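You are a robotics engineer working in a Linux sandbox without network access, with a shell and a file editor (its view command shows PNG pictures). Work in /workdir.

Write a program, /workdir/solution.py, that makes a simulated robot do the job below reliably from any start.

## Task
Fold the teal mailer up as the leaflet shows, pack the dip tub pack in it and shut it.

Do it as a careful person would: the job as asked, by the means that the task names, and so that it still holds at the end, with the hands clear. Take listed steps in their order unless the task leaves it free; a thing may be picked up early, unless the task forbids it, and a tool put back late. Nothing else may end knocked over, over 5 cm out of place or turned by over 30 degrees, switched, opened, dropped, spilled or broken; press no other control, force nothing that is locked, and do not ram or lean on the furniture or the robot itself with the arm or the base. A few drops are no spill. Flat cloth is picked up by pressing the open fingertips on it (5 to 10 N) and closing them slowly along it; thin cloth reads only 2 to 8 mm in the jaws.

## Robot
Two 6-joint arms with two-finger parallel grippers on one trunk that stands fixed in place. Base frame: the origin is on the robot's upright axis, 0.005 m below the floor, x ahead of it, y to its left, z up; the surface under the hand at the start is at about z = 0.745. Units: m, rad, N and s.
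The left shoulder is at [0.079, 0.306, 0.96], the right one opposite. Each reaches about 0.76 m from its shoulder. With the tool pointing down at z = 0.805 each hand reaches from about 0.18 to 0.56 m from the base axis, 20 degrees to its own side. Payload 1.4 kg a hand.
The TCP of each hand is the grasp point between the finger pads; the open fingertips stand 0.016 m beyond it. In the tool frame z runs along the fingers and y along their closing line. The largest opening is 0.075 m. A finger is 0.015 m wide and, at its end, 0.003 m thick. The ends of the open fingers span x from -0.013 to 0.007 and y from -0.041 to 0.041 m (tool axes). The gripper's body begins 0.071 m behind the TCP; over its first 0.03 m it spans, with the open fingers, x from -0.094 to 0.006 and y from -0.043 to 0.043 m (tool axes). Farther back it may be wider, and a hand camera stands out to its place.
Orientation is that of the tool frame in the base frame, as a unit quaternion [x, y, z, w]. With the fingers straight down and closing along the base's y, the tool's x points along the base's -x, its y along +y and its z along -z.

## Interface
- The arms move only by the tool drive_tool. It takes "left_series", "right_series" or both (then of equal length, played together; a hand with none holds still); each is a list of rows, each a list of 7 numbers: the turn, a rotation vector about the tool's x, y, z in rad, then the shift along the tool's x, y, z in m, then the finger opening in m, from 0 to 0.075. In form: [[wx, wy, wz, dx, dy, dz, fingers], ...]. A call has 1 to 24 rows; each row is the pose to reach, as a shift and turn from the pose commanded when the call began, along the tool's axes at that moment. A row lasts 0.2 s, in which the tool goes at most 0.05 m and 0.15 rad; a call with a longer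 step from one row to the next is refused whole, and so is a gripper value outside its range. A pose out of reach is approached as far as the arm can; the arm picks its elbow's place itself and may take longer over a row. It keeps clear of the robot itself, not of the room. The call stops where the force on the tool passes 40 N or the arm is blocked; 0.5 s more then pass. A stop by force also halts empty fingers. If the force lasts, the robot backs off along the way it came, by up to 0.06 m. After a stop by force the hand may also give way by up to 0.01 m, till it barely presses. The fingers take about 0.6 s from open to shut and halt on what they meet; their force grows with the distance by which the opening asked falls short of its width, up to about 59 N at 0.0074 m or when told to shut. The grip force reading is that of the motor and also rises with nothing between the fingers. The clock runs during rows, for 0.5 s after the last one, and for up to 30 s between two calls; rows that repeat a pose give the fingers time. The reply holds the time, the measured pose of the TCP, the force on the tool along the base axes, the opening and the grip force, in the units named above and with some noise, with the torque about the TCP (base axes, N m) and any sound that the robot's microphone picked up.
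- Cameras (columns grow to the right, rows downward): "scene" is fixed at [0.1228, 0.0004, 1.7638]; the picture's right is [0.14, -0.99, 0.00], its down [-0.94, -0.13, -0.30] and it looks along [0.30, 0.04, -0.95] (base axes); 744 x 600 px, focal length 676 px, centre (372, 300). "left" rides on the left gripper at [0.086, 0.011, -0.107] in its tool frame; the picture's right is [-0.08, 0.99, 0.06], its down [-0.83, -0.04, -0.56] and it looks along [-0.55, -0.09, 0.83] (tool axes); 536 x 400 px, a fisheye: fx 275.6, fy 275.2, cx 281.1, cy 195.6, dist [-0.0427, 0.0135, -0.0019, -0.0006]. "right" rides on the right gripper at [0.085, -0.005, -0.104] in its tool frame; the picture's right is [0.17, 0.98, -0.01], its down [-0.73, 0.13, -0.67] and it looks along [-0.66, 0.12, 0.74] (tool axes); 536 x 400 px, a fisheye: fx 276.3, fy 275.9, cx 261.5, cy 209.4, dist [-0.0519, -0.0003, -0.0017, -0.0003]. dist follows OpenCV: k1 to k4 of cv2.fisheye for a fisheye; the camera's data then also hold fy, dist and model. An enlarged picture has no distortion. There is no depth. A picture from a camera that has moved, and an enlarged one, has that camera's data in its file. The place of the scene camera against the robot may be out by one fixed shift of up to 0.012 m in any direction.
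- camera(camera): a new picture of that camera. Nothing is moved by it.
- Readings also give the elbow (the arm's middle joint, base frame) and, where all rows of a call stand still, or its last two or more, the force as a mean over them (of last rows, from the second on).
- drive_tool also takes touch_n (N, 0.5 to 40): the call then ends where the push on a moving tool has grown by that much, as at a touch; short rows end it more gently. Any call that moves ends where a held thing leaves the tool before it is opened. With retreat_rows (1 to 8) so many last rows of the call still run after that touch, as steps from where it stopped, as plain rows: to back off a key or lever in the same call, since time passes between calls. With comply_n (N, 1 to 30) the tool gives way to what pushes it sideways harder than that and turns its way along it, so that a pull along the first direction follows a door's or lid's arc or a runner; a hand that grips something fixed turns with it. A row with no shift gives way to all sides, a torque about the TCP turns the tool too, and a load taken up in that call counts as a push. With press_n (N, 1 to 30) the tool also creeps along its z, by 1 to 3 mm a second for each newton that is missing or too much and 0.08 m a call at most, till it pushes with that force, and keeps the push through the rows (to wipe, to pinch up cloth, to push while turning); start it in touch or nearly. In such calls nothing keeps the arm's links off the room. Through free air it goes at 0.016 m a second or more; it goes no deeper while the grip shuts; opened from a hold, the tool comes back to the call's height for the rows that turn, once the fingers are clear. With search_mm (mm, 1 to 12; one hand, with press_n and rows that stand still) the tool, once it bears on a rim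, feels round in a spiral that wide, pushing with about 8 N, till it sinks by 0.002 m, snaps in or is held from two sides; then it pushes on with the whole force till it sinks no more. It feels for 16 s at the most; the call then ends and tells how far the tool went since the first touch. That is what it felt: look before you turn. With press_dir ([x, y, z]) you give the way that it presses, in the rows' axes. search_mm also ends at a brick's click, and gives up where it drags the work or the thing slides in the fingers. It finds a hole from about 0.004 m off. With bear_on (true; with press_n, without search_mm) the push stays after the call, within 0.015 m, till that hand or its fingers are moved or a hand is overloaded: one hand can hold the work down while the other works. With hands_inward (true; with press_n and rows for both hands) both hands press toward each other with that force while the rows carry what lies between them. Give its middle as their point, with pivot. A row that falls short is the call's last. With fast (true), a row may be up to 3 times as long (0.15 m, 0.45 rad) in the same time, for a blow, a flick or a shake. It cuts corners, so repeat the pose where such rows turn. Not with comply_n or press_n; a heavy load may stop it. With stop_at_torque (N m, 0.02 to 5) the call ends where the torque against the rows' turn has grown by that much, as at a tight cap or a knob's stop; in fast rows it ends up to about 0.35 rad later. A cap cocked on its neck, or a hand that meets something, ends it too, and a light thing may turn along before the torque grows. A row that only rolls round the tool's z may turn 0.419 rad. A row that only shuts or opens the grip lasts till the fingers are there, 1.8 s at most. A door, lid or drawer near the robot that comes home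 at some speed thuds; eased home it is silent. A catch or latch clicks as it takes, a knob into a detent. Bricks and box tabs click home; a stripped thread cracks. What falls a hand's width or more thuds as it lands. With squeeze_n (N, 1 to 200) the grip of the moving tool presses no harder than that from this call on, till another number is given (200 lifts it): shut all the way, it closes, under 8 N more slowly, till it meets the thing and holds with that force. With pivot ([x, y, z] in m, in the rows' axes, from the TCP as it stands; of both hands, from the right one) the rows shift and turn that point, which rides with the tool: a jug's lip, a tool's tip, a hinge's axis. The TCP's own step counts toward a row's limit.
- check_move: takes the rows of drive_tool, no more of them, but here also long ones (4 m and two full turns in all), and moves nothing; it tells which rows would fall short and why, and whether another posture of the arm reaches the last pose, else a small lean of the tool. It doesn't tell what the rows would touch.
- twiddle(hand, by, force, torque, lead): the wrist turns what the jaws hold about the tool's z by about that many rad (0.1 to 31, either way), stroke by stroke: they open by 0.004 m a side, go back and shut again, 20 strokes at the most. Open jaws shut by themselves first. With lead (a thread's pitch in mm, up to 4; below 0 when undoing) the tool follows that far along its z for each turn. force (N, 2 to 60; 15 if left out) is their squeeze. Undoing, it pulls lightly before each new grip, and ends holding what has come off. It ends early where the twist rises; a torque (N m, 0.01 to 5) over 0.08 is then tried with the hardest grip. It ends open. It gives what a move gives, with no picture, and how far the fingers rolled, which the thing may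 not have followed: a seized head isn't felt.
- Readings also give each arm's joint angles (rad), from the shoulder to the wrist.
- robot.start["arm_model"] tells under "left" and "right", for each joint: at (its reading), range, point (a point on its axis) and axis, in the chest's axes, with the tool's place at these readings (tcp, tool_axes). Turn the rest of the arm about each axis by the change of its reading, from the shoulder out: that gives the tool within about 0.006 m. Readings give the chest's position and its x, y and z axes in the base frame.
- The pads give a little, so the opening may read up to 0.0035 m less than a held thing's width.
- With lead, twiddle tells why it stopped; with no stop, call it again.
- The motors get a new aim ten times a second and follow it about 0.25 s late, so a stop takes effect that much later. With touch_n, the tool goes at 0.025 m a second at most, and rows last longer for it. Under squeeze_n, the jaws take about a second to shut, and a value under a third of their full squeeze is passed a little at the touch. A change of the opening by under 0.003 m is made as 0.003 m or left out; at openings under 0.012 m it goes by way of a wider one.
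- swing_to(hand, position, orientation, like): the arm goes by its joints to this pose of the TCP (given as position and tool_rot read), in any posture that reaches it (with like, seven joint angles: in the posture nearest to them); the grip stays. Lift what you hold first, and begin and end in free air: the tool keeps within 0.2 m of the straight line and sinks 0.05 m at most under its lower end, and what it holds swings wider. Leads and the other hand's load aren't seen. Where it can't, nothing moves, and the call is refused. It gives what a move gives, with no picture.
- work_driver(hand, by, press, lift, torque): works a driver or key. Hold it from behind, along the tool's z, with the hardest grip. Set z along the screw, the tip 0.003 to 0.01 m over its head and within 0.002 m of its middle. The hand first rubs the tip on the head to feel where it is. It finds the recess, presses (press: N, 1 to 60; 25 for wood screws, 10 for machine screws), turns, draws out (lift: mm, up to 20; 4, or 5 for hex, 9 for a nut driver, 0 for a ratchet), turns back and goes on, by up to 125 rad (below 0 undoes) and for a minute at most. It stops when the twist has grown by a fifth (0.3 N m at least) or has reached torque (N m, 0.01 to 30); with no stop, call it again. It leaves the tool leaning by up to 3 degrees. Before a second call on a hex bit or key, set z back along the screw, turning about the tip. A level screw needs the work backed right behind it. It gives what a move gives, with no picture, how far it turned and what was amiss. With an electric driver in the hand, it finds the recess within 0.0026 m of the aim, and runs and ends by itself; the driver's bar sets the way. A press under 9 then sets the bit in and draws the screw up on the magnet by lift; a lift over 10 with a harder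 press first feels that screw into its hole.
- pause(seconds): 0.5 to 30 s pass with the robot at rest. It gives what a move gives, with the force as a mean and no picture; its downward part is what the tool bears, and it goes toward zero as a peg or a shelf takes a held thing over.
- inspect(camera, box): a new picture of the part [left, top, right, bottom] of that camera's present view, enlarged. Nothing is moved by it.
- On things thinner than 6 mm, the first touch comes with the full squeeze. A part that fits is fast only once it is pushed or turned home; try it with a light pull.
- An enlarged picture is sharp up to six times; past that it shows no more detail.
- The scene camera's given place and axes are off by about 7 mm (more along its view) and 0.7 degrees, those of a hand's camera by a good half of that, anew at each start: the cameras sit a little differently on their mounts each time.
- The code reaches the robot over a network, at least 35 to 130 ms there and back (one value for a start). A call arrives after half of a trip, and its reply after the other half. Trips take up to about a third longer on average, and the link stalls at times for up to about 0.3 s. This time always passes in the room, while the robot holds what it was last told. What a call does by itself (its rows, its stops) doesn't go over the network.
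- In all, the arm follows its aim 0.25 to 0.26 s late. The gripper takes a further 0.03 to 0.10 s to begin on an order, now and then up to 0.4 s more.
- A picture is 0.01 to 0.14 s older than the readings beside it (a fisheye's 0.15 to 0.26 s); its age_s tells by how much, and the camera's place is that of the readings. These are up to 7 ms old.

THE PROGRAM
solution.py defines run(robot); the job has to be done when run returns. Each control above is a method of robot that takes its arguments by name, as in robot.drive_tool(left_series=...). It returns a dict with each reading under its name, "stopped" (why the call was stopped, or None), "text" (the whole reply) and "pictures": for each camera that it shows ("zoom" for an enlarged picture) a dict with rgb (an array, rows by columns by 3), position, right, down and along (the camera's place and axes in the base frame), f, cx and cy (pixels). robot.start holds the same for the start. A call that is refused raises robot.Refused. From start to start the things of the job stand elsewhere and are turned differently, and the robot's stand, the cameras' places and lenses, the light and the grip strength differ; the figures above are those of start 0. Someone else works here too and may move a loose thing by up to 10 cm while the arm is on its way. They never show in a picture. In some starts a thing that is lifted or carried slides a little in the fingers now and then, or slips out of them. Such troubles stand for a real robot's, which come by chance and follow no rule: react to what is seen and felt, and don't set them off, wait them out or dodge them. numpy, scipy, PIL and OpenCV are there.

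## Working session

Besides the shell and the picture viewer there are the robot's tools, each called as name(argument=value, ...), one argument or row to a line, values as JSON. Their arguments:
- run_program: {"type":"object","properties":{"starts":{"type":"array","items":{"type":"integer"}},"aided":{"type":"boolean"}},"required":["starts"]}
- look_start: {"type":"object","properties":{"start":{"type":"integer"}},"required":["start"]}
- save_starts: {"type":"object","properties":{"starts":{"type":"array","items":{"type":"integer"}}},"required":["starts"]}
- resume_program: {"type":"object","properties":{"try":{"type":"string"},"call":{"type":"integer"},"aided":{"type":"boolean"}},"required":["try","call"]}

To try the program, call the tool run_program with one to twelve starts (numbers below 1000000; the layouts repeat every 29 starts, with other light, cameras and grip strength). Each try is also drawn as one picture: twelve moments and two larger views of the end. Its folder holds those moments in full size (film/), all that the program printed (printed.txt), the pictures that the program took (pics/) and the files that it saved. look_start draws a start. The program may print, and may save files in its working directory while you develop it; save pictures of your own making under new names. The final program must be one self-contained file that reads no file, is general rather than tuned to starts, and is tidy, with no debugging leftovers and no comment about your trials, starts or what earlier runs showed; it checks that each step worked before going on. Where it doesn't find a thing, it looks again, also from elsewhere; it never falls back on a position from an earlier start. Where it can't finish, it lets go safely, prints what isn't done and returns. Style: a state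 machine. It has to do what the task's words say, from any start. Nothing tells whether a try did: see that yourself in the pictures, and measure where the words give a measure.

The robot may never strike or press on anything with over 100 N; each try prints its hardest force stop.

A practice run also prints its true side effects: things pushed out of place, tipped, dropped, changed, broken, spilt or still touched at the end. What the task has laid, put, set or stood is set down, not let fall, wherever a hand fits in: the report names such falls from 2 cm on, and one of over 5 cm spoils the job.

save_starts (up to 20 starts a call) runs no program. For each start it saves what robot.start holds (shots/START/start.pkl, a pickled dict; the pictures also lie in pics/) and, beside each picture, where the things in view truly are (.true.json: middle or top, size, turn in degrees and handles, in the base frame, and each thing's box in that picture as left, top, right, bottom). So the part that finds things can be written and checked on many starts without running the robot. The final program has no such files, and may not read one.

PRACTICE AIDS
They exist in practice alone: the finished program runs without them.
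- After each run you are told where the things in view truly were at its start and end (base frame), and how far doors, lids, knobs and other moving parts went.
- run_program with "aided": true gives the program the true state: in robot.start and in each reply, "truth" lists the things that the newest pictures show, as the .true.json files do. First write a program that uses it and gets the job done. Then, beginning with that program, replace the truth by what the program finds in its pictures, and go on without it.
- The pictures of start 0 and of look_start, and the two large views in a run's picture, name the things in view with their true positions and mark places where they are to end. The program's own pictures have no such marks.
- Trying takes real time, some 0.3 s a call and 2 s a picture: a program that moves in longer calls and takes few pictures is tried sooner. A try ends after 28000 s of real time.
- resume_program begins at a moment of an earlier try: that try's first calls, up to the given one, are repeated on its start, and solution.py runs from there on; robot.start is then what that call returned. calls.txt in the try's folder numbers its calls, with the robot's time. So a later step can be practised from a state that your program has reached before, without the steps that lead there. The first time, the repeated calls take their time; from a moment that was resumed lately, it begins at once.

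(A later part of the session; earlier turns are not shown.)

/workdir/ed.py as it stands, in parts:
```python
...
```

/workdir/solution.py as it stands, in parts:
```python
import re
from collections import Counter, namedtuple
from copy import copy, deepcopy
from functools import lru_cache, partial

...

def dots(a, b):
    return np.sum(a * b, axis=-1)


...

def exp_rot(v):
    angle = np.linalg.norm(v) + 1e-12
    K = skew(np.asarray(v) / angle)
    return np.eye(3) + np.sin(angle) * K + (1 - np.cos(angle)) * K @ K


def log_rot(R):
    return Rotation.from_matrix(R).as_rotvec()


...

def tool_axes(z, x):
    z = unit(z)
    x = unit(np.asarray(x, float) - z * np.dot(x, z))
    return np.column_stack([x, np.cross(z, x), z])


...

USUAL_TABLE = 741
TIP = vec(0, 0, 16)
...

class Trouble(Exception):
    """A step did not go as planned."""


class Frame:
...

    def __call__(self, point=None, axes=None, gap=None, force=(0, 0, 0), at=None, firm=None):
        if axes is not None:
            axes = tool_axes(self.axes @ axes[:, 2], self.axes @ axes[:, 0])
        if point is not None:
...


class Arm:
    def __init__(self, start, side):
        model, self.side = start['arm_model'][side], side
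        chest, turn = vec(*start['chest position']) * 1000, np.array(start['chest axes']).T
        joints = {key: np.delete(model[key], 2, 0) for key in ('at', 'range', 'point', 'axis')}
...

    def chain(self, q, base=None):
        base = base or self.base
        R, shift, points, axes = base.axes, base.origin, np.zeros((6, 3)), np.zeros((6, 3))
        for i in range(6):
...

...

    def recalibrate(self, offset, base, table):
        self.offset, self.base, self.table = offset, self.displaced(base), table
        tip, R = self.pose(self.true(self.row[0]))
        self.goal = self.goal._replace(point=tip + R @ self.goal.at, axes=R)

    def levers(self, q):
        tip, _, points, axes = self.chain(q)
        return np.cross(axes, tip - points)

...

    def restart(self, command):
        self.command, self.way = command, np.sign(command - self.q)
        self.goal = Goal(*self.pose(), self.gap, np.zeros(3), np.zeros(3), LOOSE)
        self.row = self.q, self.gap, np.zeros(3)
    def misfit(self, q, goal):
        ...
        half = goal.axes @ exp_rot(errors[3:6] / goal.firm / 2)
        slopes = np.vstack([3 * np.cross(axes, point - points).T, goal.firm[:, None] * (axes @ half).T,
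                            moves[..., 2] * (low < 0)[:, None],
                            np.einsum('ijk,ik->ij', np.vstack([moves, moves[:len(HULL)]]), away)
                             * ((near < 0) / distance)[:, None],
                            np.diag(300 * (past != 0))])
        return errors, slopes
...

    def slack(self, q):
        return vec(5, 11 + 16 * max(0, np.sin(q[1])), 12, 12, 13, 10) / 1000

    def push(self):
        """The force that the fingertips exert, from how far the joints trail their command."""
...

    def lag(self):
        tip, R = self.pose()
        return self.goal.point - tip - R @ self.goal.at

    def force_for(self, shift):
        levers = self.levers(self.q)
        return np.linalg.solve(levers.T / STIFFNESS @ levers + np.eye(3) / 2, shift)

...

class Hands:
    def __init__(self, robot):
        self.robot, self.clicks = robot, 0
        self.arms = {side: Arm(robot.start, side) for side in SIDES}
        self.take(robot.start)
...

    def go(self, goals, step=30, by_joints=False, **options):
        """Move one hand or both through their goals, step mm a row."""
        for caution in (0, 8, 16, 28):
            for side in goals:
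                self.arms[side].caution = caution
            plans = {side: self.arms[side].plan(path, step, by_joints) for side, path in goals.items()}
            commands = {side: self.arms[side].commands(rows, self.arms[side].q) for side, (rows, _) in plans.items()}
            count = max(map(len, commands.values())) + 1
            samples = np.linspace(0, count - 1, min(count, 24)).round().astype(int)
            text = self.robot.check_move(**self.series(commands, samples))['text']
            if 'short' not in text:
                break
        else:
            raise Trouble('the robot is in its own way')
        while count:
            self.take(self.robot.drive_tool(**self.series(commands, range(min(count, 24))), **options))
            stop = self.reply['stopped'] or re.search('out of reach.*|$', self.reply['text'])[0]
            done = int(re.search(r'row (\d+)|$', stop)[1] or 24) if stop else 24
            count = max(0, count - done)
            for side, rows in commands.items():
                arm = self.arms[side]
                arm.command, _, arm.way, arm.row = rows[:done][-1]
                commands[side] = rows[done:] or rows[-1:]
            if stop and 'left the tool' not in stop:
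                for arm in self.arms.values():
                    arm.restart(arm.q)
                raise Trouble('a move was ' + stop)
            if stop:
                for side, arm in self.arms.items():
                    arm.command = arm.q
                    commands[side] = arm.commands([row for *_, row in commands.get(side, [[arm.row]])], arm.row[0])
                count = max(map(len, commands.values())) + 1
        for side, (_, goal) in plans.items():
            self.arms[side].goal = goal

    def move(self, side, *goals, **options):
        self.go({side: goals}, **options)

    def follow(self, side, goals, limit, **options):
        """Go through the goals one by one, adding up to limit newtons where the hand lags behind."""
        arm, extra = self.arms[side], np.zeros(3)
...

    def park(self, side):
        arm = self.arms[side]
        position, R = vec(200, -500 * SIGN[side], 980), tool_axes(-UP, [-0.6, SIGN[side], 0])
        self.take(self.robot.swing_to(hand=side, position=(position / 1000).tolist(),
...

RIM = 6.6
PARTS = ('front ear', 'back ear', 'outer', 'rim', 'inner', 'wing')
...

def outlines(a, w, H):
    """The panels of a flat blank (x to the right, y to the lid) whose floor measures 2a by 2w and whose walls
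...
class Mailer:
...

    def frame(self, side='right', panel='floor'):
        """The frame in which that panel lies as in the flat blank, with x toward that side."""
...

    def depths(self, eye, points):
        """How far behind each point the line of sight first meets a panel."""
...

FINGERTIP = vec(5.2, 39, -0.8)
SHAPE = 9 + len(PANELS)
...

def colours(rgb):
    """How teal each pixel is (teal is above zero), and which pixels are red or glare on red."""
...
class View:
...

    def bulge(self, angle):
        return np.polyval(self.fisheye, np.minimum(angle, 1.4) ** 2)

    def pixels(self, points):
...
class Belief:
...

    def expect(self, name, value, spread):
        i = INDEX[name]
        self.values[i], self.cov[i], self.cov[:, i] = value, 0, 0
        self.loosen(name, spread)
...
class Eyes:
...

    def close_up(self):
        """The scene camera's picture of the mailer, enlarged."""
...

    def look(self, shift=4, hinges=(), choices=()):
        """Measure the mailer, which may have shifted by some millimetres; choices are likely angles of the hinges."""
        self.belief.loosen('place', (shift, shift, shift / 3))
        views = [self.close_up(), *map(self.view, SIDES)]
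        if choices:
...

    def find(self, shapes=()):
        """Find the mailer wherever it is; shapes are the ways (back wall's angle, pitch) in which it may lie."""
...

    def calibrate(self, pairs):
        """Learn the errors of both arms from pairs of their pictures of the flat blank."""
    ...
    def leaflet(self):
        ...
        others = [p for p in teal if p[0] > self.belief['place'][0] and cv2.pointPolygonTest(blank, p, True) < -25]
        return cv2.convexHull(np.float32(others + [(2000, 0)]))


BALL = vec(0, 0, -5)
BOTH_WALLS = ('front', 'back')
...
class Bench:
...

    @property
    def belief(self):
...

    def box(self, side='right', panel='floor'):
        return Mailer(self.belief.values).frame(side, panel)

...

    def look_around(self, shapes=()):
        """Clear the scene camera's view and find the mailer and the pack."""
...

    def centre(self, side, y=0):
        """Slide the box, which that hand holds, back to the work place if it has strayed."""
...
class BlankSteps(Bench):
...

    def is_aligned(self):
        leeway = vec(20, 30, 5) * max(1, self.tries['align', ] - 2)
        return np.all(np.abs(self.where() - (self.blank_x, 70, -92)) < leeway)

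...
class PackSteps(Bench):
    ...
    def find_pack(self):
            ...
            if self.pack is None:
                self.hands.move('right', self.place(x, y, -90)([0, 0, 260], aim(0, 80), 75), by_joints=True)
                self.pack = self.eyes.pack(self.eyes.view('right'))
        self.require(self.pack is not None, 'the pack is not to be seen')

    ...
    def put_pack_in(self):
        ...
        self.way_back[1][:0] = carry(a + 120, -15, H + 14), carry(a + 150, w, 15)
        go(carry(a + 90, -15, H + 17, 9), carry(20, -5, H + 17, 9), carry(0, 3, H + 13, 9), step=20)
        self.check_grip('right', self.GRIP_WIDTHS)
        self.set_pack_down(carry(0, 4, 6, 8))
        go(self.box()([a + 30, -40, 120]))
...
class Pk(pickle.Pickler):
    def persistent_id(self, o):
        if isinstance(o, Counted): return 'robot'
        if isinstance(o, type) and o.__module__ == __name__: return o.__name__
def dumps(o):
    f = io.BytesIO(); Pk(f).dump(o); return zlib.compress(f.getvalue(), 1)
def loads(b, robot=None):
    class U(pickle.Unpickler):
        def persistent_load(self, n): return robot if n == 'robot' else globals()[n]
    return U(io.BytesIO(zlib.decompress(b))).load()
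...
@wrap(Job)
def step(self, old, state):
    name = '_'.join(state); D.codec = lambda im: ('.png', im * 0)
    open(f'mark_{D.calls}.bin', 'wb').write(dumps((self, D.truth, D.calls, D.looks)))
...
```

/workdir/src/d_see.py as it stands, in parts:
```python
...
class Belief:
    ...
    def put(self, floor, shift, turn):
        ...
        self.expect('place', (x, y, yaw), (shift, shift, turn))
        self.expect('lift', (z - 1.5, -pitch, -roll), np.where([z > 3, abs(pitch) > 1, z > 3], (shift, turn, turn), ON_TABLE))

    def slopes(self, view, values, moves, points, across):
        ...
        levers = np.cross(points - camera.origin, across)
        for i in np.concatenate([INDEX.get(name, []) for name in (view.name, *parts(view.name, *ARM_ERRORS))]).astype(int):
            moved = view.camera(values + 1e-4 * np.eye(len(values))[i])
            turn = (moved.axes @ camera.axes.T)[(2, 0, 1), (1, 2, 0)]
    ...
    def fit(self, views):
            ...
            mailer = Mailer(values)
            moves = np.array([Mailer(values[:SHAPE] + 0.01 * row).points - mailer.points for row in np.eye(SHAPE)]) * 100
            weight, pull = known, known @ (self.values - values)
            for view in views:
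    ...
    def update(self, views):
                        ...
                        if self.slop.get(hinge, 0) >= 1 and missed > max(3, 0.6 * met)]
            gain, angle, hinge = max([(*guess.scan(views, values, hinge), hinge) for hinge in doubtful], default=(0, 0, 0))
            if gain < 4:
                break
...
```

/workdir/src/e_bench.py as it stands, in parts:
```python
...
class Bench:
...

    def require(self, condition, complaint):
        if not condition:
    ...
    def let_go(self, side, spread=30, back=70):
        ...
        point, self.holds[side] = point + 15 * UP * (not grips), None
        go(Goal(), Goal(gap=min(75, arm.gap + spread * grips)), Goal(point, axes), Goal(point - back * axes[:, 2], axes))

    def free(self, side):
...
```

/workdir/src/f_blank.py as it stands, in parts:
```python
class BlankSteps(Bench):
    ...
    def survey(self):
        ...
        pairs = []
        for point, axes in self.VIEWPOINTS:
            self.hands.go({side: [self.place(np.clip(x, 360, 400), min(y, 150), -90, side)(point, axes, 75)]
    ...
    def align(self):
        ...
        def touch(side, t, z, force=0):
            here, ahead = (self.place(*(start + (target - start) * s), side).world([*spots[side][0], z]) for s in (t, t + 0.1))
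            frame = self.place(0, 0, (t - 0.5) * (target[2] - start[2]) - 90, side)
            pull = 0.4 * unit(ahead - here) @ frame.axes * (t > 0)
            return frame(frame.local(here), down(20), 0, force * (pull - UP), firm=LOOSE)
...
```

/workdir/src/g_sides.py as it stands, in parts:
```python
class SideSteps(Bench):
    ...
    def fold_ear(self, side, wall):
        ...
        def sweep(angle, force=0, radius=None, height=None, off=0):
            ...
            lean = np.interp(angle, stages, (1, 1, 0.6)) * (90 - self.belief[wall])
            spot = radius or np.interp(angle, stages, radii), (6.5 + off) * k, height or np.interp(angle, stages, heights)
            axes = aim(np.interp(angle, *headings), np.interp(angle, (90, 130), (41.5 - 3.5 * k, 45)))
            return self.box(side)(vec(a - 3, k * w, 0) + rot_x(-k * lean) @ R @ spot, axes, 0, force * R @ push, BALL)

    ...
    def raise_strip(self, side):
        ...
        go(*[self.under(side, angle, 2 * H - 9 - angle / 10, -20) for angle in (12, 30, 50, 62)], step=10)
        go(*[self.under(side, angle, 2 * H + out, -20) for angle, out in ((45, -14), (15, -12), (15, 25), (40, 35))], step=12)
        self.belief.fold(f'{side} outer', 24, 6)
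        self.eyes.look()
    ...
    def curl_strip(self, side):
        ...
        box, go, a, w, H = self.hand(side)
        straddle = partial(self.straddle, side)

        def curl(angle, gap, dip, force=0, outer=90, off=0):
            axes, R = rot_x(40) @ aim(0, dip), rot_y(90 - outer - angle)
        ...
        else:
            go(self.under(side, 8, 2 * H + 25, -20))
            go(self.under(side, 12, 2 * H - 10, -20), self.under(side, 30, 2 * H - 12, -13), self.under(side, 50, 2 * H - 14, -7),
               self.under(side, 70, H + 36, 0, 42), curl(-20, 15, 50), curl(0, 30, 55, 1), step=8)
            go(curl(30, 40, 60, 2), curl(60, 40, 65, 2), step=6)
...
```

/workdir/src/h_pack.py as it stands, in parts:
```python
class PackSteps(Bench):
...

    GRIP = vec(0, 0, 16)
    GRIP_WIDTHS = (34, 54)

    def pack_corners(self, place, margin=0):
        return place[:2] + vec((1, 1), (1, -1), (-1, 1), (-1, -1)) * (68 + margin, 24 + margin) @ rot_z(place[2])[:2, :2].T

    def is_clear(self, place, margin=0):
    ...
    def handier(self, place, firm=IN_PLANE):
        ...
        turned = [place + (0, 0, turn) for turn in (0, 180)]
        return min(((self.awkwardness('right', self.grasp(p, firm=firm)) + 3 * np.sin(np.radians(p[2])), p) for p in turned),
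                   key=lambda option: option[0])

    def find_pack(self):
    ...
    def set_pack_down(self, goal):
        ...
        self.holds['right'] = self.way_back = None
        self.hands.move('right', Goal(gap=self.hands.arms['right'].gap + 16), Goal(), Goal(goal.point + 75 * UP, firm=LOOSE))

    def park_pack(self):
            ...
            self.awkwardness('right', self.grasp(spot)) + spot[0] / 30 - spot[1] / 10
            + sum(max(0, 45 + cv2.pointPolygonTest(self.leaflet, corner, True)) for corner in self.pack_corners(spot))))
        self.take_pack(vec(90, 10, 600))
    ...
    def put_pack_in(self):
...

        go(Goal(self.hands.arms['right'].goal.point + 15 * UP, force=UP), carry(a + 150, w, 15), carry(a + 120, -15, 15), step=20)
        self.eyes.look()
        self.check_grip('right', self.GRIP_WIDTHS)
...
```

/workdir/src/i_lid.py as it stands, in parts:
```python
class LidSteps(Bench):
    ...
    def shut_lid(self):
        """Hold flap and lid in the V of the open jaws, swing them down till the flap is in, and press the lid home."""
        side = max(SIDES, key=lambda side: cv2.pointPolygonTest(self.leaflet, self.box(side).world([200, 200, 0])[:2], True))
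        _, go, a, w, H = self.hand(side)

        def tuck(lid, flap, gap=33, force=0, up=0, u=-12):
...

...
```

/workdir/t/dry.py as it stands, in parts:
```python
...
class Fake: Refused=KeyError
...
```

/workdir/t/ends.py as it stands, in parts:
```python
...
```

View /workdir/runs/092_start26/film.png

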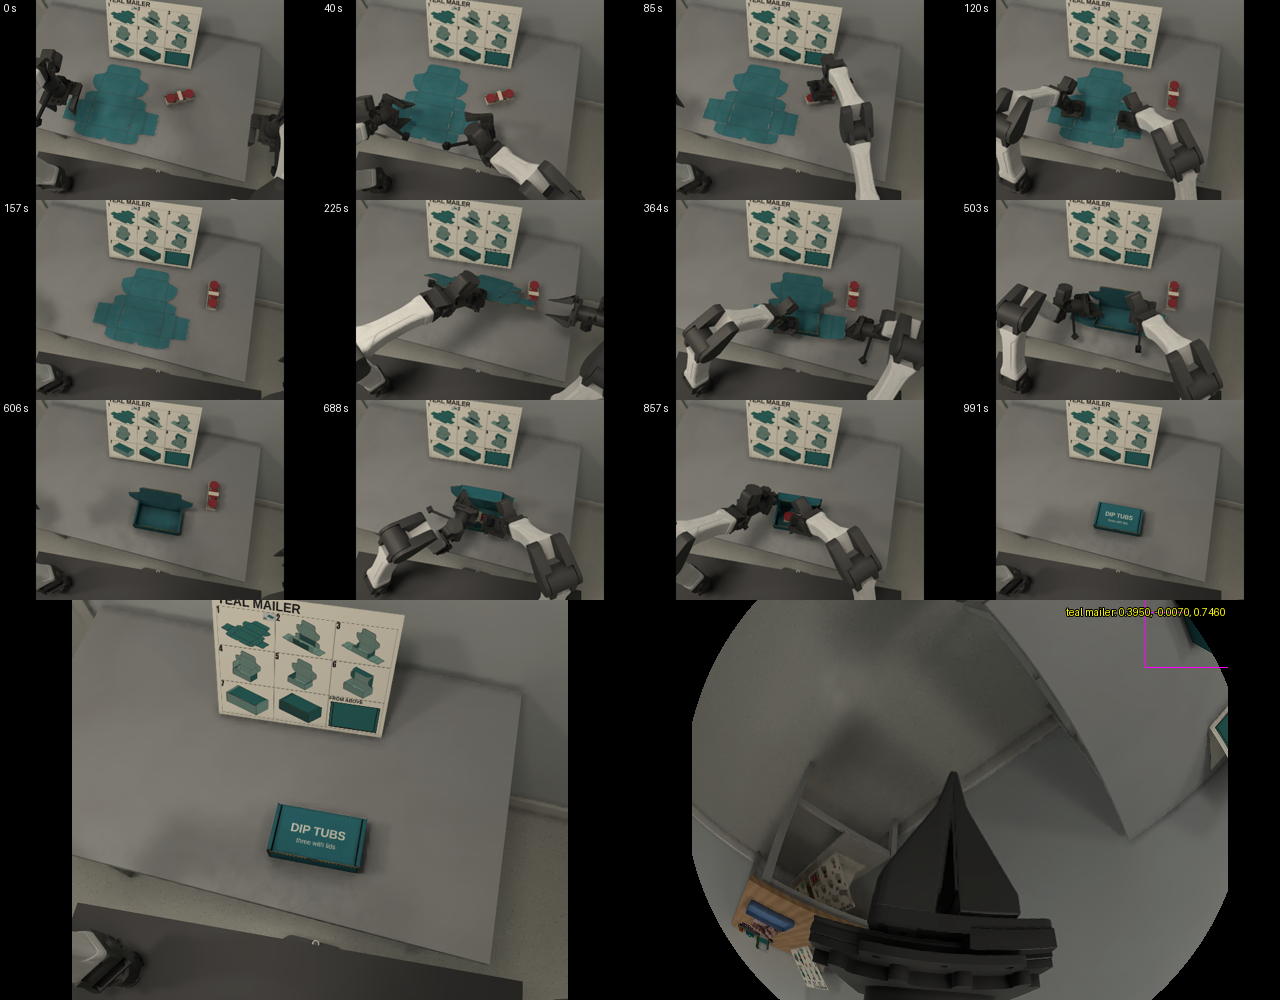

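```bash
cd /workdir; python3 t/ends.py 091 | awk '{print $1, $(NF-2), $(NF-1), $NF}' | tr '\n' ';'; echo; python3 t/rolls.py 092 | head -30; python3 t/ease.py 092 | head -14; grep -h -E "CHECK|STOP" runs/092_*/log.txt | cut -c1-70 | sort | uniq -c | sort -rn | head; grep -h HEARD runs/092_*/log.txt | sed -E 's/[0-9.]+//g' | sort | uniq -c
```

```text
091_start13 [6 -2 21];091_start14 [13 3 22];091_start15 [1 2 21];091_start16 [0 -6 22];091_start17 [114 -317 19];091_start18 [-2 -4 21];091_start19 [-1 -4 22];091_start2 [2 -4 21];091_start20 [3 0 22];091_start21 [-1 0 21];091_start3 [216 -228 19];091_start9 [3 2 22];
092/0  L max8,7 |1,1|4,1|61,11|99,30|99,55CC  R max9,10 |1,1|4,1|56,12|100,27|100,56CC
092/17  L max8,7 |1,1|4,1|59,11|92,38|92,62CC  R max11,12 |1,1|4,1|59,12|99,29|99,58CC
092/23  L max8,7 |1,1|4,1|61,11|100,32|100,56CC  R max11,12 |1,1|4,3|58,11|100,33|100,58CC
092/25  L max8,7 |1,1|4,1|56,11|99,32|99,56CC  R max11,13 |1,2|4,4|61,12|99,34|99,56CC
092/26  L max8,7 |1,1|4,3|57,11|99,28|99,58CC  R max10,10 |1,1|4,1|57,12|100,28|100,55CC
092/27  L max8,7 |1,1|4,4|68,10|99,31|99,59CC  R max11,13 |1,2|4,2|60,12|99,35|99,56CC
092/28  L max8,7 |1,1|4,3|59,11|98,37|98,57CC  R max10,11 |1,1|4,1|58,11|100,29|100,57CC
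092/3  L max8,7 |1,1|4,3|59,12|99,30|99,54CC  R max11,11 |1,1|4,3|60,11|99,30|99,55CC
092/30  L max8,7 |1,1|4,3|56,12|99,38|99,57CC  R max12,12 |1,1|4,1|59,12|99,31|99,58CC
092/33  L max8,7 |1,1|4,1|60,11|99,30|99,54CC  R max10,11 |1,1|4,1|60,12|99,29|99,54CC
092/37  L max8,7 |1,1|4,3|59,11|99,30|86,74CC  R max11,12 |1,1|4,3|60,11|100,29|100,57CC
092/39  L max8,7 |1,1|4,3|63,11|99,29|99,56CC  R max10,11 |1,1|4,1|62,11|100,33|100,56CC
92/0 755 111[-2 -1 -1] F-2 ;92/17 665 111[1 2 -1] F-4 ;92/23 765 011[2 1 -1] F-4 ;92/25 865 111[1 0 -1] F-3 ;92/26 755 111[-3 0 0] F-3 ;92/27 755 111[0 1 -2] F-3 ;92/28 765 111[1 -1 -2] F-4 ;92/3 665 111[1 2 2] F-1 ;92/30 765 111[1 0 0] F-4 ;92/33 766 111[-1 0 0] F-3 ;92/37 765 111[-1 1 -1] F-4 ;92/39 754 111[1 1 0] F-2 ;      3    STOP stopped in row 5 (left hand): the held thing left the tool; th
      3    STOP stopped in row 2 (left hand): the held thing left the tool; th
      1    STOP stopped in row 5 (right hand): the held thing left the tool; t
      1    STOP stopped in row 4 (left hand): the held thing left the tool; th
      1    STOP stopped in row 3 (right hand): the held thing left the tool; t
      1    STOP stopped in row 3 (left hand): the held thing left the tool; th
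      1    STOP stopped in row 1 (left hand): the held thing left the tool; th
      1    CHECK right (row 1: the arm would meet the robot's body; short by 0
     24    HEARD click, click
```

```bash
cd /workdir && python3 t/dry.py 25 0 3 8 17 > /tmp/dry_before.txt; python3 - <<'EOF'
from ed import *
rep('a','import re\nfrom collections','''"""Fold a roll-end mailer from its flat blank, pack the dip tub pack in it and shut it.

Job is the state machine. After each step it measures the mailer by laying a hinged model of it (Mailer) on the
teal edges in the pictures (Belief), and picks the next state from the angles that the panels have kept; a fold
that has sprung back is thus made again. The same fit calibrates the cameras and the soft arms (Arm, Hands).

Lengths are in millimetres and forces in newtons; joint angles are in radians, all other angles in degrees.
The mailer's floor measures 2a by 2w and its walls are H high. In its frames x (or u) runs outward to one side,
y (or v) from the front wall to the lid and z up. A side strip is the outer wall, rim and inner wall of one side.
"""
import re
from collections''','from functools','from enum import Enum\nfrom functools',
'''def dots(a, b):
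''','''def dots(a, b):
    """Dot products, row by row."""
''',
'''def exp_rot(v):
''','''def exp_rot(v):
    """The matrix of a rotation vector."""
''',
'''def log_rot(R):
''','''def log_rot(R):
    """The rotation vector of a matrix."""
''',
'''def tool_axes(z, x):
''','''def tool_axes(z, x):
    """A tool that points along z and has its camera toward x."""
''')
cut('b','USUAL_TABLE = 741','class Trouble','''USUAL_TABLE = 741                                   # a first guess; the pictures tell the height
TIP = vec(0, 0, 16)                                 # the fingertips from the TCP; all other tool points count from them

# How the six moving joints give: per radian of trail, at rest, and unread under the weight at the hand's centre.
STIFFNESS = vec(80, 80, 80, 10, 10, 10) * 1000
DROOP = vec(0, -2.5, -2.5, 0, -1, -1.5) / 1000
SAG = vec(0, 1.5, 1, 8, 8, 8) * 9e-6
HAND_CENTRE = vec(-35, 0, -116)

# The hand's corners and the wrist's joints keep their distance from the table, the robot's shelf and the shoulder.
HULL = vec([-94, 20, -60], [-94, -20, -60], [88, 0, -124], [-94, 45, -116], [-94, -45, -116],
           [6, 45, -87], [6, -45, -87], [6, 45, -116], [6, -45, -116], [-44, 0, -186])
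CARRIED_BY = np.vstack([np.ones((len(HULL), 6)), np.tri(6, k=-1)[3:]])
OVER_TABLE = vec(12, 12, 40, 12, 12, 12, 12, 12, 12, 47, 47, 47, 47)
SHELF_EDGE = vec(148, 0, 832)
OFF_BODY = vec(*[49] * 9, *[66] * 4, *[80] * 10)

EASY_BEND = (0.8, 1.3, 0.8, 1.57, 0)                # the posture from which others are sought
STRETCH = vec(0, 0.007, -0.014, 0.007, 0, 0)        # a change of posture that leads away from the body
EXACT, IN_PLANE, LOOSE = vec(600, 600, 600), vec(600, 10, 600), vec(10, 10, 10)


class Goal(NamedTuple):
    """What a hand is to do next. What is left out stays as it was, except that the force ends."""

    point: np.ndarray = None
    axes: np.ndarray = None
    gap: float = None                               # between the fingers
    force: np.ndarray = np.zeros(3)                 # that the fingertips are to exert
    at: np.ndarray = None                           # the tool's point that goes to the point
    firm: np.ndarray = None                         # how much the turn about each tool axis matters


''')
rep('a','from collections import Counter, namedtuple','from collections import Counter','partial\n','partial\nfrom typing import NamedTuple\n')
rep('b','''force=(0, 0, 0), at=None, firm=None):
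''','''force=(0, 0, 0), at=None, firm=None):
        """The goal that is given so in this frame."""
''',
'''class Arm:
''','''class Arm:
    """One arm's kinematics, with the give and friction of its joints. Its third joint never moves."""

''',
'''    def chain(self, q, base=None):
''','''    def chain(self, q, base=None):
        """The fingertips' place, the tool's axes, and each joint's point and axis."""
''',
'''    def recalibrate(self, offset, base, table):
''','''    def recalibrate(self, offset, base, table):
        """Take over new errors of the joints and the shoulder, leaving the hand where it is."""
''',
'''    def levers(self, q):
''','''    def levers(self, q):
        """How each joint moves the fingertips."""
''',
'''    def restart(self, command):
''','''    def restart(self, command):
        """Go on from where the arm is, with its motors aiming at that posture."""
''',
'''        slopes = np.vstack([3 * np.cross(axes, point - points).T, goal.firm[:, None] * (axes @ half).T,
                            moves[..., 2] * (low < 0)[:, None],
                            np.einsum('ijk,ik->ij', np.vstack([moves, moves[:len(HULL)]]), away)
                             * ((near < 0) / distance)[:, None],
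                            np.diag(300 * (past != 0))])''','''        parting = np.einsum('ijk,ik->ij', np.vstack([moves, moves[:len(HULL)]]), away / distance[:, None])
        slopes = np.vstack([3 * np.cross(axes, point - points).T, goal.firm[:, None] * (axes @ half).T,
                            moves[..., 2] * (low < 0)[:, None], parting * (near < 0)[:, None],
                            np.diag(300 * (past != 0))])''',
'''    def slack(self, q):
''','''    def slack(self, q):
        """How far each joint trails its command before friction lets it move."""
''',
'''    def lag(self):
''','''    def lag(self):
        """The way from where the hand is to its goal."""
''',
'''    def force_for(self, shift):
''','''    def force_for(self, shift):
        """The force under which the arm gives by that shift."""
''',
'''class Hands:
''','''class Hands:
    """Moves both arms and listens for the clicks of tabs."""

''',
'''    def park(self, side):
''','''    def park(self, side):
        """Swing the arm out of the way, whatever posture it is in."""
''')
cut('b','    def push(self):','    def lag(self):','')
cut('b','    def go(self, goals','    def move(self','''    def go(self, goals, step=30, by_joints=False, **options):
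        """Move one hand or both through their goals, step mm a row, wider of the robot's body where that is needed."""
        for caution in (0, 8, 16, 28):
            commands, ends = {}, {}
            for side, path in goals.items():
                arm = self.arms[side]
                arm.caution = caution
                rows, ends[side] = arm.plan(path, step, by_joints)
                commands[side] = arm.commands(rows, arm.q)
            count = row_count(commands)
            samples = np.linspace(0, count - 1, min(count, MOST_ROWS)).round().astype(int)
            if 'short' not in self.robot.check_move(**self.series(commands, samples))['text']:
                self.drive(commands, options)
                for side, goal in ends.items():
                    self.arms[side].goal = goal
                return
        raise Trouble('the robot is in its own way')

    def drive(self, commands, options):
        """Play the commands. Card that slides out of the jaws ends a call but not the move: the steps check their grips."""
        count = row_count(commands)
        while count:
            self.take(self.robot.drive_tool(**self.series(commands, range(min(count, MOST_ROWS))), **options))
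            stop = self.reply['stopped'] or re.search('out of reach.*|$', self.reply['text'])[0]
            done = int(re.search(r'row (\\d+)|$', stop)[1] or MOST_ROWS)
            count = max(0, count - done)
            for side, rows in commands.items():
                arm = self.arms[side]
                arm.command, _, arm.way, arm.row = rows[:done][-1]
                commands[side] = rows[done:] or rows[-1:]
            if 'left the tool' in stop:
                for side, arm in self.arms.items():
                    arm.command = arm.q
                    commands[side] = arm.commands([row for *_, row in commands.get(side, [[arm.row]])], arm.row[0])
                count = row_count(commands)
            elif stop:
                for arm in self.arms.values():
                    arm.restart(arm.q)
                raise Trouble('a move was ' + stop)

''')
rep('b','''class Hands:
''','''def row_count(commands):
    """The rows that the hands' commands take, with one more to come to rest."""
    return max(map(len, commands.values())) + 1


class Hands:
''','USUAL_TABLE = 741 ','MOST_ROWS = 24\nUSUAL_TABLE = 741 ')
rep('z','def caller():','''def _push(self):
    band = self.slack(self.q); lag = (self.command - self.q - DROOP) / band - self.way
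    return np.linalg.lstsq(self.levers(self.q) / (STIFFNESS * band)[:, None], lag, rcond=None)[0]
Arm.push = _push
def caller():''')
cut('c','RIM = 6.6','def outlines','''RIM = 6.6                                           # the width of a side wall's top
USUAL_SIZE = vec(99, 54, 59)                        # a, w and H; the pictures tell them better
PARTS = ('front ear', 'back ear', 'outer', 'rim', 'inner', 'wing')

# The panels, the panel to which each is hinged, and which panels each carries along. A hinge has its panel's name.
PANELS = ['floor', 'front', 'back', 'lid', 'flap', *parts('left', *PARTS), *parts('right', *PARTS)]
PARENT = [0, 0, 0, 2, 3, 1, 2, 0, 7, 8, 3, 1, 2, 0, 13, 14, 3]
CARRIES = np.linalg.matrix_power(np.eye(len(PANELS)) + np.eye(len(PANELS))[:, PARENT], 3) > 0


def mirrored(outline, factors):
    return np.roll(np.array(outline, float)[::-1], 2, 0) * factors


''')
cut('c',"    def frame(self, side='right', panel='floor'):",'    def depths','''    def frame(self, side):
        """The floor's frame, with x toward that side."""
        return Frame(self.origins[0], self.axes[0] * (SIGN[side], 1, 1))

''')
rep('e',"""    def box(self, side='right', panel='floor'):
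        return Mailer(self.belief.values).frame(side, panel)""","""    def box(self, side='right'):
        return Mailer(self.belief.values).frame(side)""")
cut('d','FINGERTIP = vec','def colours','''FINGERTIP = vec(5.2, 39, -0.8)                      # the corner of an open finger that its camera sees last

# Balls (x, y, z, radius) that cover a finger, and the hand with its camera.
FINGER_BALLS = vec((0, 2, -6, 7), (-6, 3, -18, 12), (-15, 4, -34, 19), (-22, 8, -62, 28), (-65, 6, -68, 26))
HAND_BALLS = vec((-44, 0, -108, 60), (-44, 0, -165, 42), (88, 0, -124, 21), (58, 0, -135, 13), (30, 0, -145, 13))

# All that is estimated, with its spread before the first picture: the mailer's shape, the shift and turn of each
# camera, and for each arm those of its shoulder, its joints' offsets and their play from one look to the next.
ARM_ERRORS = ('base', 'joints', 'play')
PLAY = vec(2.5, 1.2, 1.5, 3, 2.5, 2.5) / 1000
ON_TABLE = (0.2, 0.2, 0.2)
SPREADS = {'size': (6, 5, 5), 'table': (10,), 'place': (20, 20, 3), 'lift': ON_TABLE,
           **{hinge: (0.3,) for hinge in PANELS[1:]},
           'scene': (14, 10, 11, 0.009, 0.012, 0.008),
           **{side: (0.4, 0.4, 0.4, 0.005, 0.005, 0.005) for side in SIDES},
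           **{side + ' base': (12, 3.5, 3, 0.005, 0.007, 0.001) for side in SIDES},
           **{side + ' joints': (0.012, 0.009, 0.01, 0.035, 0.035, 0.035) for side in SIDES},
           **{side + ' play': PLAY for side in SIDES}}
INDEX = dict(zip(SPREADS, np.split(np.arange(sum(map(len, SPREADS.values()))),
                                   np.cumsum([len(spread) for spread in SPREADS.values()]))))
SHAPE = INDEX['scene'][0]                           # so many values describe the mailer
USUAL_TILT = -0.012                                 # of the shoulders, about y


''')
cut('d','    def find(self, shapes=()):','    def calibrate','''    def find(self, view, shapes):
        """Seek the mailer all over a picture; shapes are the ways (back wall's angle, pitch) in which it may lie."""
        guesses = [deepcopy(self.belief) for _ in shapes]
        for guess, (back, pitch) in zip(guesses, shapes):
            guess.fold('back', back, guess.slop['back'])
            guess.expect('lift', (0, pitch, 0), ON_TABLE + vec(0, pitch / 10, 0))
            guess.search(view)
            guess.update([view])
        best = max(guesses or [deepcopy(self.belief)], key=lambda guess: guess.score([view], guess.values, 3))
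        best.search(view)
        found = best.update([self.close_up(best.values) if view.name == 'scene' else view])
        if found:
            self.adopt(best)
        return found

''')
cut('d','    def close_up(self):','    def look(','''    def close_up(self, values):
        """The scene camera's picture of the mailer, enlarged."""
        view = self.overview
        pixels = view.pixels(view.camera(values).local(Mailer(values).points))
        box = np.clip([pixels.min(0) - 30, pixels.max(0) + 30], 0, view.rgb.shape[1::-1])
        return self.view('scene', box.astype(int).ravel().tolist() if np.all(box[1] - box[0] > 60) else None)

    def adopt(self, belief):
        self.belief = belief
        for side, arm in self.hands.arms.items():
            base, joints, play = (belief[name] for name in parts(side, *ARM_ERRORS))
            arm.recalibrate(joints + play / 2, base, belief['table'])

    def take_in(self, views):
        if not self.belief.update(views):
            raise Trouble('the mailer does not look as expected')
        self.adopt(self.belief)

''')
rep('d','[self.close_up(), *map','[self.close_up(self.belief.values), *map',
'''    def expect(self, name, value, spread):
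''','''    def expect(self, name, value, spread):
        """Forget what was known of a quantity and take it to be about this."""
''',
'''    def bulge(self, angle):
''','''    def bulge(self, angle):
        """The fisheye's distortion at that angle from its axis."""
''',
'''        return cv2.convexHull(np.float32(others + [(2000, 0)]))''','''        far_behind = (2000, 0)
        return cv2.convexHull(np.float32([*others, far_behind]))''')
cut('e','    def look_around(self, shapes=()):','    def centre','''    def view_from(self, side, x, y):
        """A picture that the hand takes from high above that place."""
        self.hands.move(side, self.place(x, y, -90, side)([0, 0, 260], aim(0, 80), 75), by_joints=True)
        self.hands.wait(0.5)
        return self.eyes.view(side)

    def clear_view(self):
        """Rest both arms where they hide least from the scene camera."""
        rests = {side: min(RESTS, key=partial(self.eyes.hidden_by, side)) for side in SIDES}
        self.hands.go({side: [Goal(*arm.pose(rests[side]), at=np.zeros(3), firm=EXACT)]
                       for side, arm in self.hands.arms.items()}, by_joints=True)

    def look_around(self, shapes=()):
        """Find the mailer with the scene camera or else with those of the hands, and note where the pack is."""
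        self.clear_view()
        self.eyes.overview = self.eyes.view('scene')
        found = self.eyes.find(self.eyes.overview, shapes)
        for side, y in (('left', 200), ('right', -100)):
            if not found:
                found = self.eyes.find(self.view_from(side, 400, y), shapes)
                self.clear_view()
        self.require(found, 'the mailer is not to be seen')
        self.pack = self.eyes.pack(self.eyes.overview)

''')
rep('h','''                self.hands.move('right', self.place(x, y, -90)([0, 0, 260], aim(0, 80), 75), by_joints=True)
                self.pack = self.eyes.pack(self.eyes.view('right'))
''','''                self.pack = self.eyes.pack(self.view_from('right', x, y))
''','carry(0, 3, H + 13, 9)','carry(-2, 3, H + 13, 9)','carry(0, 4, 6, 8)','carry(-2, 4, 6, 8)')
cut('e','BALL = vec(0, 0, -5)','    @property','''BALL = vec(0, 0, -5)                                # the middle of the shut fingers' end
BOTH_WALLS = ('front', 'back')
RESTS = [vec(swing, 0.1, 1.75, 1.25, 1.4, 0) for swing in (-0.7, -1.2, -1.8)]


class Bench:
    """The hands and eyes at the table, with the moves that many steps share."""

    def __init__(self, robot):
        self.robot, self.hands = robot, Hands(robot)
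        self.eyes = Eyes(robot, self.hands)
        self.holds = dict.fromkeys(SIDES)           # what each hand holds or bears on
        self.way_back = None                        # the hand that carries something, and goals that set it down
        self.pack = None                            # the pack's place (x, y, yaw), if it is known
        self.leaflet = None                         # the leaflet's outline on the table
        self.blank_x = self.box_x = None            # how far ahead the flat blank and the box are worked on
        self.locked = set()                         # the sides whose tabs have clicked home
        self.surveyed = False

''')
rep('f','''    def is_aligned(self):
        leeway = vec(20, 30, 5) * max(1, self.tries['align', ] - 2)
''','''    def is_aligned(self, tries):
        leeway = vec(20, 30, 5) * max(1, tries - 2)
''')
open('src/j_job.py','w').write('''

class State(Enum):
    """The steps of the job. Each is carried out by the method of its name."""

    TAKE_STOCK = 'find the mailer'
    SURVEY = 'measure the blank'
    FIND_PACK = 'find the pack'
    PARK_PACK = 'move the pack out of the way'
    ALIGN = 'slide the blank into reach'
    FOLD_BACK = 'fold the back wall up'
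    FOLD_FRONT = 'fold the front wall up'
    FOLD_EAR = 'fold the {} {} ear in'
    RAISE_STRIP = 'raise the {} side strip'
    ROLL_SIDE = 'roll and lock the {} side wall'
    MAKE_ROOM = 'slide the box away from the pack'
    PUT_PACK_IN = 'put the pack in'
    FOLD_FLAP = 'fold the flap'
    CREASE_WING = 'crease the {} wing'
    FOLD_WING = 'fold the {} wing in'
    SHUT_LID = 'shut the lid'


class Job(BlankSteps, SideSteps, PackSteps, LidSteps):
    """The state machine. A step is a state and its arguments; the next is chosen from how things look after it."""

    TRIES = 4

    def __init__(self, robot):
        super().__init__(robot)
        self.tries = Counter()
        self.lost = True                            # whether things have to be found afresh

    def wall_step(self):
        """The next step toward standing front and back walls."""
        if max(self.belief[wall] for wall in BOTH_WALLS) >= 45:
            return (State.FOLD_FRONT,) if self.belief['lift'][1] > 30 else None
        if self.pack is None:
            return (State.FIND_PACK,)
        if not self.is_clear(self.pack) or self.handier(self.pack)[0] > 20:
            return (State.PARK_PACK,)
        return (State.FOLD_BACK,) if self.is_aligned(self.tries[(State.ALIGN,)]) else (State.ALIGN,)

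    def side_step(self):
        """The next step toward locked side walls."""
        open_sides = [side for side in ('right', 'left') if side not in self.locked]
        for side in [side for side in open_sides if not self.is_curled(side)]:
            for wall in BOTH_WALLS:
                if self.belief[f'{side} {wall} ear'] < 78:
                    return State.FOLD_EAR, side, wall
            if self.belief[f'{side} outer'] < 14:
                return State.RAISE_STRIP, side
        return (State.ROLL_SIDE, open_sides[-1]) if open_sides else None

    def pack_step(self):
        """The next step toward a packed box. Work on the lid begins only once the pack has been seen inside."""
        if self.belief['lid'] > 25 or self.belief['flap'] >= 35:
            return None
        if self.pack is None or any(self.holds.values()):
            return (State.FIND_PACK,)
        if self.is_packed():
            return None
        return (State.MAKE_ROOM,) if self.room_lacking() > 0 else (State.PUT_PACK_IN,)

    def lid_step(self):
        """The next step toward a shut lid."""
        lid, flap = self.belief['lid'], self.belief['flap']
        if lid > 25:
            return None if lid > 85 and flap > 75 else (State.SHUT_LID,)
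        if flap < 35:
            return (State.FOLD_FLAP,)
        for side in ('right', 'left'):
            wing = self.belief[f'{side} wing']
            if wing < 84:
                return (State.FOLD_WING if wing > 18 else State.CREASE_WING), side
        return (State.SHUT_LID,)

    def next_step(self):
        if self.lost:
            return (State.TAKE_STOCK,)
        if not self.surveyed:
            return (State.SURVEY,)
        return self.wall_step() or self.side_step() or self.pack_step() or self.lid_step()

    def release(self):
        """Set down what is carried, let go and take both hands away."""
        if self.way_back:
            (side, goals), self.way_back = self.way_back, None
            self.attempt(self.hands.move, side, *goals, step=12)
        for side in sorted(SIDES, key=lambda side: bool(self.holds[side])):
            if self.surveyed and np.linalg.norm(self.hands.arms[side].pose()[0] - self.box().origin) < 280:
                self.attempt(self.let_go, side)
                self.attempt(self.stand_by, side)
            self.attempt(self.hands.park, side)

    def take_stock(self):
        """Find the mailer and the pack afresh."""
        self.release()
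        back = self.belief['back']
        if not self.surveyed or self.locked:
            shapes = ()
        elif max(back, self.belief['front']) > 45:
            shapes = (back, 0), (back, back)
        else:
            shapes = (0, 0), (35, 0), (70, 0), (75, 75)
        self.look_around(shapes)
        self.lost = False
        del self.tries[(State.TAKE_STOCK,)]

    def attempt(self, action, *arguments, **options):
        try:
            action(*arguments, **options)
        except (Trouble, self.robot.Refused) as trouble:
            print(f'{action.__name__}: {trouble}')
            self.lost = True

    def carry_out(self, step):
        state, *arguments = step
        self.tries[step] += 1
        self.attempt(getattr(self, state.name.lower()), *arguments)

    def run(self):
        while (step := self.next_step()) and self.tries[step] < self.TRIES:
            self.carry_out(step)
        self.release()
        if step:
            state, *arguments = step
            print(f'Not done: {state.value.format(*arguments)}, and all that follows. The mailer is not shut.')
        else:
            print('The mailer is folded, packed and shut.')


def run(robot):
    Job(robot).run()
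''')
rep('z','''def step(self, old, state):
    name = '_'.join(state);''','''def carry_out(self, old, state):
    name = '_'.join((state[0].name.lower(), *state[1:]));''',
"        if isinstance(o, Counted): return 'robot'\n","        if isinstance(o, Counted): return 'robot'\n        if isinstance(o, State): return 'State.' + o.name\n",
"else globals()[n]","else eval(n)")
s=open('t/dry.py').read()
s=s.replace("""    while (st:=J.next_state()) and J.tries[st]<2:
        J.tries[st]+=1; getattr""","""    while (st:=J.next_step()) and J.tries[st]<2:
        J.tries[st]+=1; st=(st[0].name.lower(),*st[1:]); getattr""").replace("setattr(Eyes,f,lambda *a:None)","setattr(Eyes,f,lambda *a:True)")
open('t/dry.py','w').write(s)
EOF
python3 t/dry.py 25 0 3 8 17 > /tmp/dry_after.txt; diff <(sed -E 's/:[0-9]+//' /tmp/dry_before.txt) <(sed -E 's/:[0-9]+//' /tmp/dry_after.txt) && echo same; python3 mk.py final; awk 'length>120{print FILENAME": "FNR": "length}' src/[a-j]*.py; python3 -m pyflakes solution.py; python3 -m pycodestyle --max-line-length=120 solution.py | head
```

```text
1,11d0
< 0 [326 260 -92] pack[425 19 107]>[555 -235 180] x326/375 
<     fold_ear PACK r -13 
<     fold_ear PACK r -14 
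< 3 [472 74 -62] pack[669 -263 -84]>[595 -235 180] x420/385 
<     park_pack jump r 131 
<     fold_ear PACK r -13 
< 8 [456 311 -122] pack[659 -42 66]>[595 -235 180] x420/385 
<     park_pack jump r 46 
< 17 [342 68 -120] pack[456 -249 102]>[555 -235 180] x342/375 
<     fold_ear PACK r -13 
<     fold_ear PACK r -12 
21:58 1840 lines
src/b_arm.py: 278: 124
src/d_see.py: 199: 126
src/d_see.py: 206: 123
src/d_see.py: 217: 121
src/d_see.py: 264: 123
src/d_see.py: 295: 124
src/e_bench.py: 71: 121
src/f_blank.py: 42: 127
src/g_sides.py: 17: 122
src/g_sides.py: 49: 126
src/g_sides.py: 160: 130
src/h_pack.py: 10: 123
src/h_pack.py: 24: 125
src/h_pack.py: 64: 125
src/h_pack.py: 104: 130
src/i_lid.py: 94: 125
src/i_lid.py: 101: 123
src/i_lid.py: 118: 126
src/i_lid.py: 119: 123Traceback (most recent call last):
  File "/workdir/t/dry.py", line 75, in <module>
    J.tries[st]+=1; st=(st[0].name.lower(),*st[1:]); getattr(J,st[0])(*st[1:])
                                                     ~~~~~~~~~~~~~~~~^^^^^^^^^
  File "/workdir/src/f_blank.py", line 20, in survey
    self.look_around()
    ~~~~~~~~~~~~~~~~^^
  File "/workdir/src/e_bench.py", line 95, in look_around
    self.clear_view()
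    ~~~~~~~~~~~~~~~^^
  File "/workdir/src/e_bench.py", line 89, in clear_view
    rests = {side: min(RESTS, key=partial(self.eyes.hidden_by, side)) for side in SIDES}
                   ~~~^^^^^^^^^^^^^^^^^^^^^^^^^^^^^^^^^^^^^^^^^^^^^^^
  File "/workdir/src/d_see.py", line 317, in hidden_by
    view.postures = {side: (posture, 75)}
    ^^^^^^^^^^^^^
AttributeError: 'NoneType' object has no attribute 'postures' and no __dict__ for setting new attributes
python3.13: No module named pyflakes
python3.13: No module named pycodestyle
```

```bash
cd /workdir && sed -i 's/e.view=lambda \*a:None/e.view=lambda *a:e.overview/' t/dry.py && python3 - <<'EOF'
from ed import *
rep('j','''            if self.surveyed and np.linalg.norm(self.hands.arms[side].pose()[0] - self.box().origin) < 280:
''','''            away = self.hands.arms[side].pose()[0] - self.box().origin
            if self.surveyed and (self.holds[side] or away[2] < 80 or np.linalg.norm(away) < 280):
''')
rep('b','Card that slides out of the jaws ends a call but not the move: the steps check their grips.','Card that slides out of the jaws ends a call but not the move; steps check grips.')
rep('d','''        self.expect('lift', (z - 1.5, -pitch, -roll), np.where([z > 3, abs(pitch) > 1, z > 3], (shift, turn, turn), ON_TABLE))
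''','''        lifted = z > 3, abs(pitch) > 1, z > 3
        self.expect('lift', (z - 1.5, -pitch, -roll), np.where(lifted, (shift, turn, turn), ON_TABLE))
''','''        for i in np.concatenate([INDEX.get(name, []) for name in (view.name, *parts(view.name, *ARM_ERRORS))]).astype(int):
''','''        for i in np.concatenate([INDEX[name] for name in (view.name, *parts(view.name, *ARM_ERRORS)) if name in INDEX]):
''','''            moves = np.array([Mailer(values[:SHAPE] + 0.01 * row).points - mailer.points for row in np.eye(SHAPE)]) * 100
''','''            moves = ([Mailer(values[:SHAPE] + 0.01 * row).points for row in np.eye(SHAPE)] - mailer.points) * 100
''','''            gain, angle, hinge = max([(*guess.scan(views, values, hinge), hinge) for hinge in doubtful], default=(0, 0, 0))
''','''            scans = [(*guess.scan(views, values, hinge), hinge) for hinge in doubtful]
            gain, angle, hinge = max(scans, default=(0, 0, 0))
''')
rep('e','''        go(Goal(), Goal(gap=min(75, arm.gap + spread * grips)), Goal(point, axes), Goal(point - back * axes[:, 2], axes))
''','''        gap = min(75, arm.gap + spread * grips)
        go(Goal(), Goal(gap=gap), Goal(point, axes), Goal(point - back * axes[:, 2], axes))
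''')
rep('f','''            here, ahead = (self.place(*(start + (target - start) * s), side).world([*spots[side][0], z]) for s in (t, t + 0.1))
''','''            here, ahead = (self.place(*(start + (target - start) * s), side).world([*spots[side][0], z])
                           for s in (t, t + 0.1))
''')
rep('g','''            spot = radius or np.interp(angle, stages, radii), (6.5 + off) * k, height or np.interp(angle, stages, heights)
''','''            radius, height = radius or np.interp(angle, stages, radii), height or np.interp(angle, stages, heights)
            point = vec(a - 3, k * w, 0) + rot_x(-k * lean) @ R @ (radius, (6.5 + off) * k, height)
''','vec(a - 3, k * w, 0) + rot_x(-k * lean) @ R @ spot, axes','point, axes',
'''        go(*[self.under(side, angle, 2 * H + out, -20) for angle, out in ((45, -14), (15, -12), (15, 25), (40, 35))], step=12)
''','''        way_out = (45, -14), (15, -12), (15, 25), (40, 35)
        go(*[self.under(side, angle, 2 * H + out, -20) for angle, out in way_out], step=12)
''','''            go(self.under(side, 8, 2 * H + 25, -20))
            go(self.under(side, 12, 2 * H - 10, -20), self.under(side, 30, 2 * H - 12, -13), self.under(side, 50, 2 * H - 14, -7),
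               self.under(side, 70, H + 36, 0, 42), curl''','''            go(under(8, 2 * H + 25, -20))
            go(under(12, 2 * H - 10, -20), under(30, 2 * H - 12, -13), under(50, 2 * H - 14, -7),
               under(70, H + 36, 0, 42), curl''','''        straddle = partial(self.straddle, side)

        def curl''','''        under, straddle = partial(self.under, side), partial(self.straddle, side)

        def curl''')
rep('h','''        return place[:2] + vec((1, 1), (1, -1), (-1, 1), (-1, -1)) * (68 + margin, 24 + margin) @ rot_z(place[2])[:2, :2].T
''','''        corners = vec((1, 1), (1, -1), (-1, 1), (-1, -1)) * (self.HALF_SIZE + margin)
        return place[:2] + corners @ rot_z(place[2])[:2, :2].T
''','''    GRIP = vec(0, 0, 16)
''','''    HALF_SIZE = vec(68, 24)
    GRIP = vec(0, 0, 16)
''','''        return min(((self.awkwardness('right', self.grasp(p, firm=firm)) + 3 * np.sin(np.radians(p[2])), p) for p in turned),
                   key=lambda option: option[0])
''','''        costs = [self.awkwardness('right', self.grasp(p, firm=firm)) + 3 * np.sin(np.radians(p[2])) for p in turned]
        return min(costs), turned[np.argmin(costs)]
''','''        self.hands.move('right', Goal(gap=self.hands.arms['right'].gap + 16), Goal(), Goal(goal.point + 75 * UP, firm=LOOSE))
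''','''        gap = self.hands.arms['right'].gap + 16
        self.hands.move('right', Goal(gap=gap), Goal(), Goal(goal.point + 75 * UP, firm=LOOSE))
''','''        go(Goal(self.hands.arms['right'].goal.point + 15 * UP, force=UP), carry(a + 150, w, 15), carry(a + 120, -15, 15), step=20)
''','''        lift = Goal(self.hands.arms['right'].goal.point + 15 * UP, force=UP)
        go(lift, carry(a + 150, w, 15), carry(a + 120, -15, 15), step=20)
''')
rep('i','''        side = max(SIDES, key=lambda side: cv2.pointPolygonTest(self.leaflet, self.box(side).world([200, 200, 0])[:2], True))
''','''        side = min(SIDES, key=lambda side: self.off_leaflet(self.box(side).world([200, 200, 0])))
''','''            return self.box(side)(point, axes, gap, force * R @ (0, -0.2, -1), finger(down(20), (0, -1, 0), gap), IN_PLANE)
''','''            push = force * R @ (0, -0.2, -1)
            return self.box(side)(point, axes, gap, push, finger(down(20), (0, -1, 0), gap), IN_PLANE)
''','''        for lid, flap, gap, force in ((start, flap + 6, 55, 1), (4 + 0.8 * start, 90, 55, 3), (12 + 0.55 * start, 108, 48, 4),
                                      (16 + 0.45 * start, 112, 34, 4), (26 + 0.3 * start, 114, 34, 3), (42, 114, 34, 2.5)):
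''','''        stages = ((start, flap + 6, 55, 1), (4 + 0.8 * start, 90, 55, 3), (12 + 0.55 * start, 108, 48, 4),
                  (16 + 0.45 * start, 112, 34, 4), (26 + 0.3 * start, 114, 34, 3), (42, 114, 34, 2.5))
        for lid, flap, gap, force in stages:
''')
rep('h',"max(0, 45 + cv2.pointPolygonTest(self.leaflet, corner, True))","max(0, 45 - self.off_leaflet(corner))")
rep('e','''    def require(self''','''    def off_leaflet(self, point):
        return -cv2.pointPolygonTest(self.leaflet, point[:2], True)

    def require(self''')
EOF
python3 t/dry.py 25 0 3 8 17 > /tmp/dry_after.txt; diff <(sed -E 's/:[0-9]+//' /tmp/dry_before.txt) <(sed -E 's/:[0-9]+//' /tmp/dry_after.txt) && echo same; awk 'length>120{print FILENAME": "FNR": "length}' src/[a-j]*.py; grep -n "FIX\|HALT" src/z_dbg.py
```

```text
1c1
< 0 [326 260 -92] pack[425 19 107]>[555 -235 180] x326/375 
---
> 0 [326 260 -92] pack[425 19 107]>[555 -235 180] x326/375 (<State.SHUT_LID: 'shut the lid'>,)
4c4
< 3 [472 74 -62] pack[669 -263 -84]>[595 -235 180] x420/385 
---
> 3 [472 74 -62] pack[669 -263 -84]>[595 -235 180] x420/385 (<State.SHUT_LID: 'shut the lid'>,)
7c7
< 8 [456 311 -122] pack[659 -42 66]>[595 -235 180] x420/385 
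---
> 8 [456 311 -122] pack[659 -42 66]>[595 -235 180] x420/385 (<State.SHUT_LID: 'shut the lid'>,)
9c9
< 17 [342 68 -120] pack[456 -249 102]>[555 -235 180] x342/375 
---
> 17 [342 68 -120] pack[456 -249 102]>[555 -235 180] x342/375 (<State.SHUT_LID: 'shut the lid'>,)
src/d_see.py: 297: 124
92:    if any(name.startswith(s) for s in HALT): raise Halt(name)
105:        D.truth = {**truth, **D.truth}; exec(FIX, globals(), {'J': D.job})
108:    except Halt as e: print('HALT', e)
```

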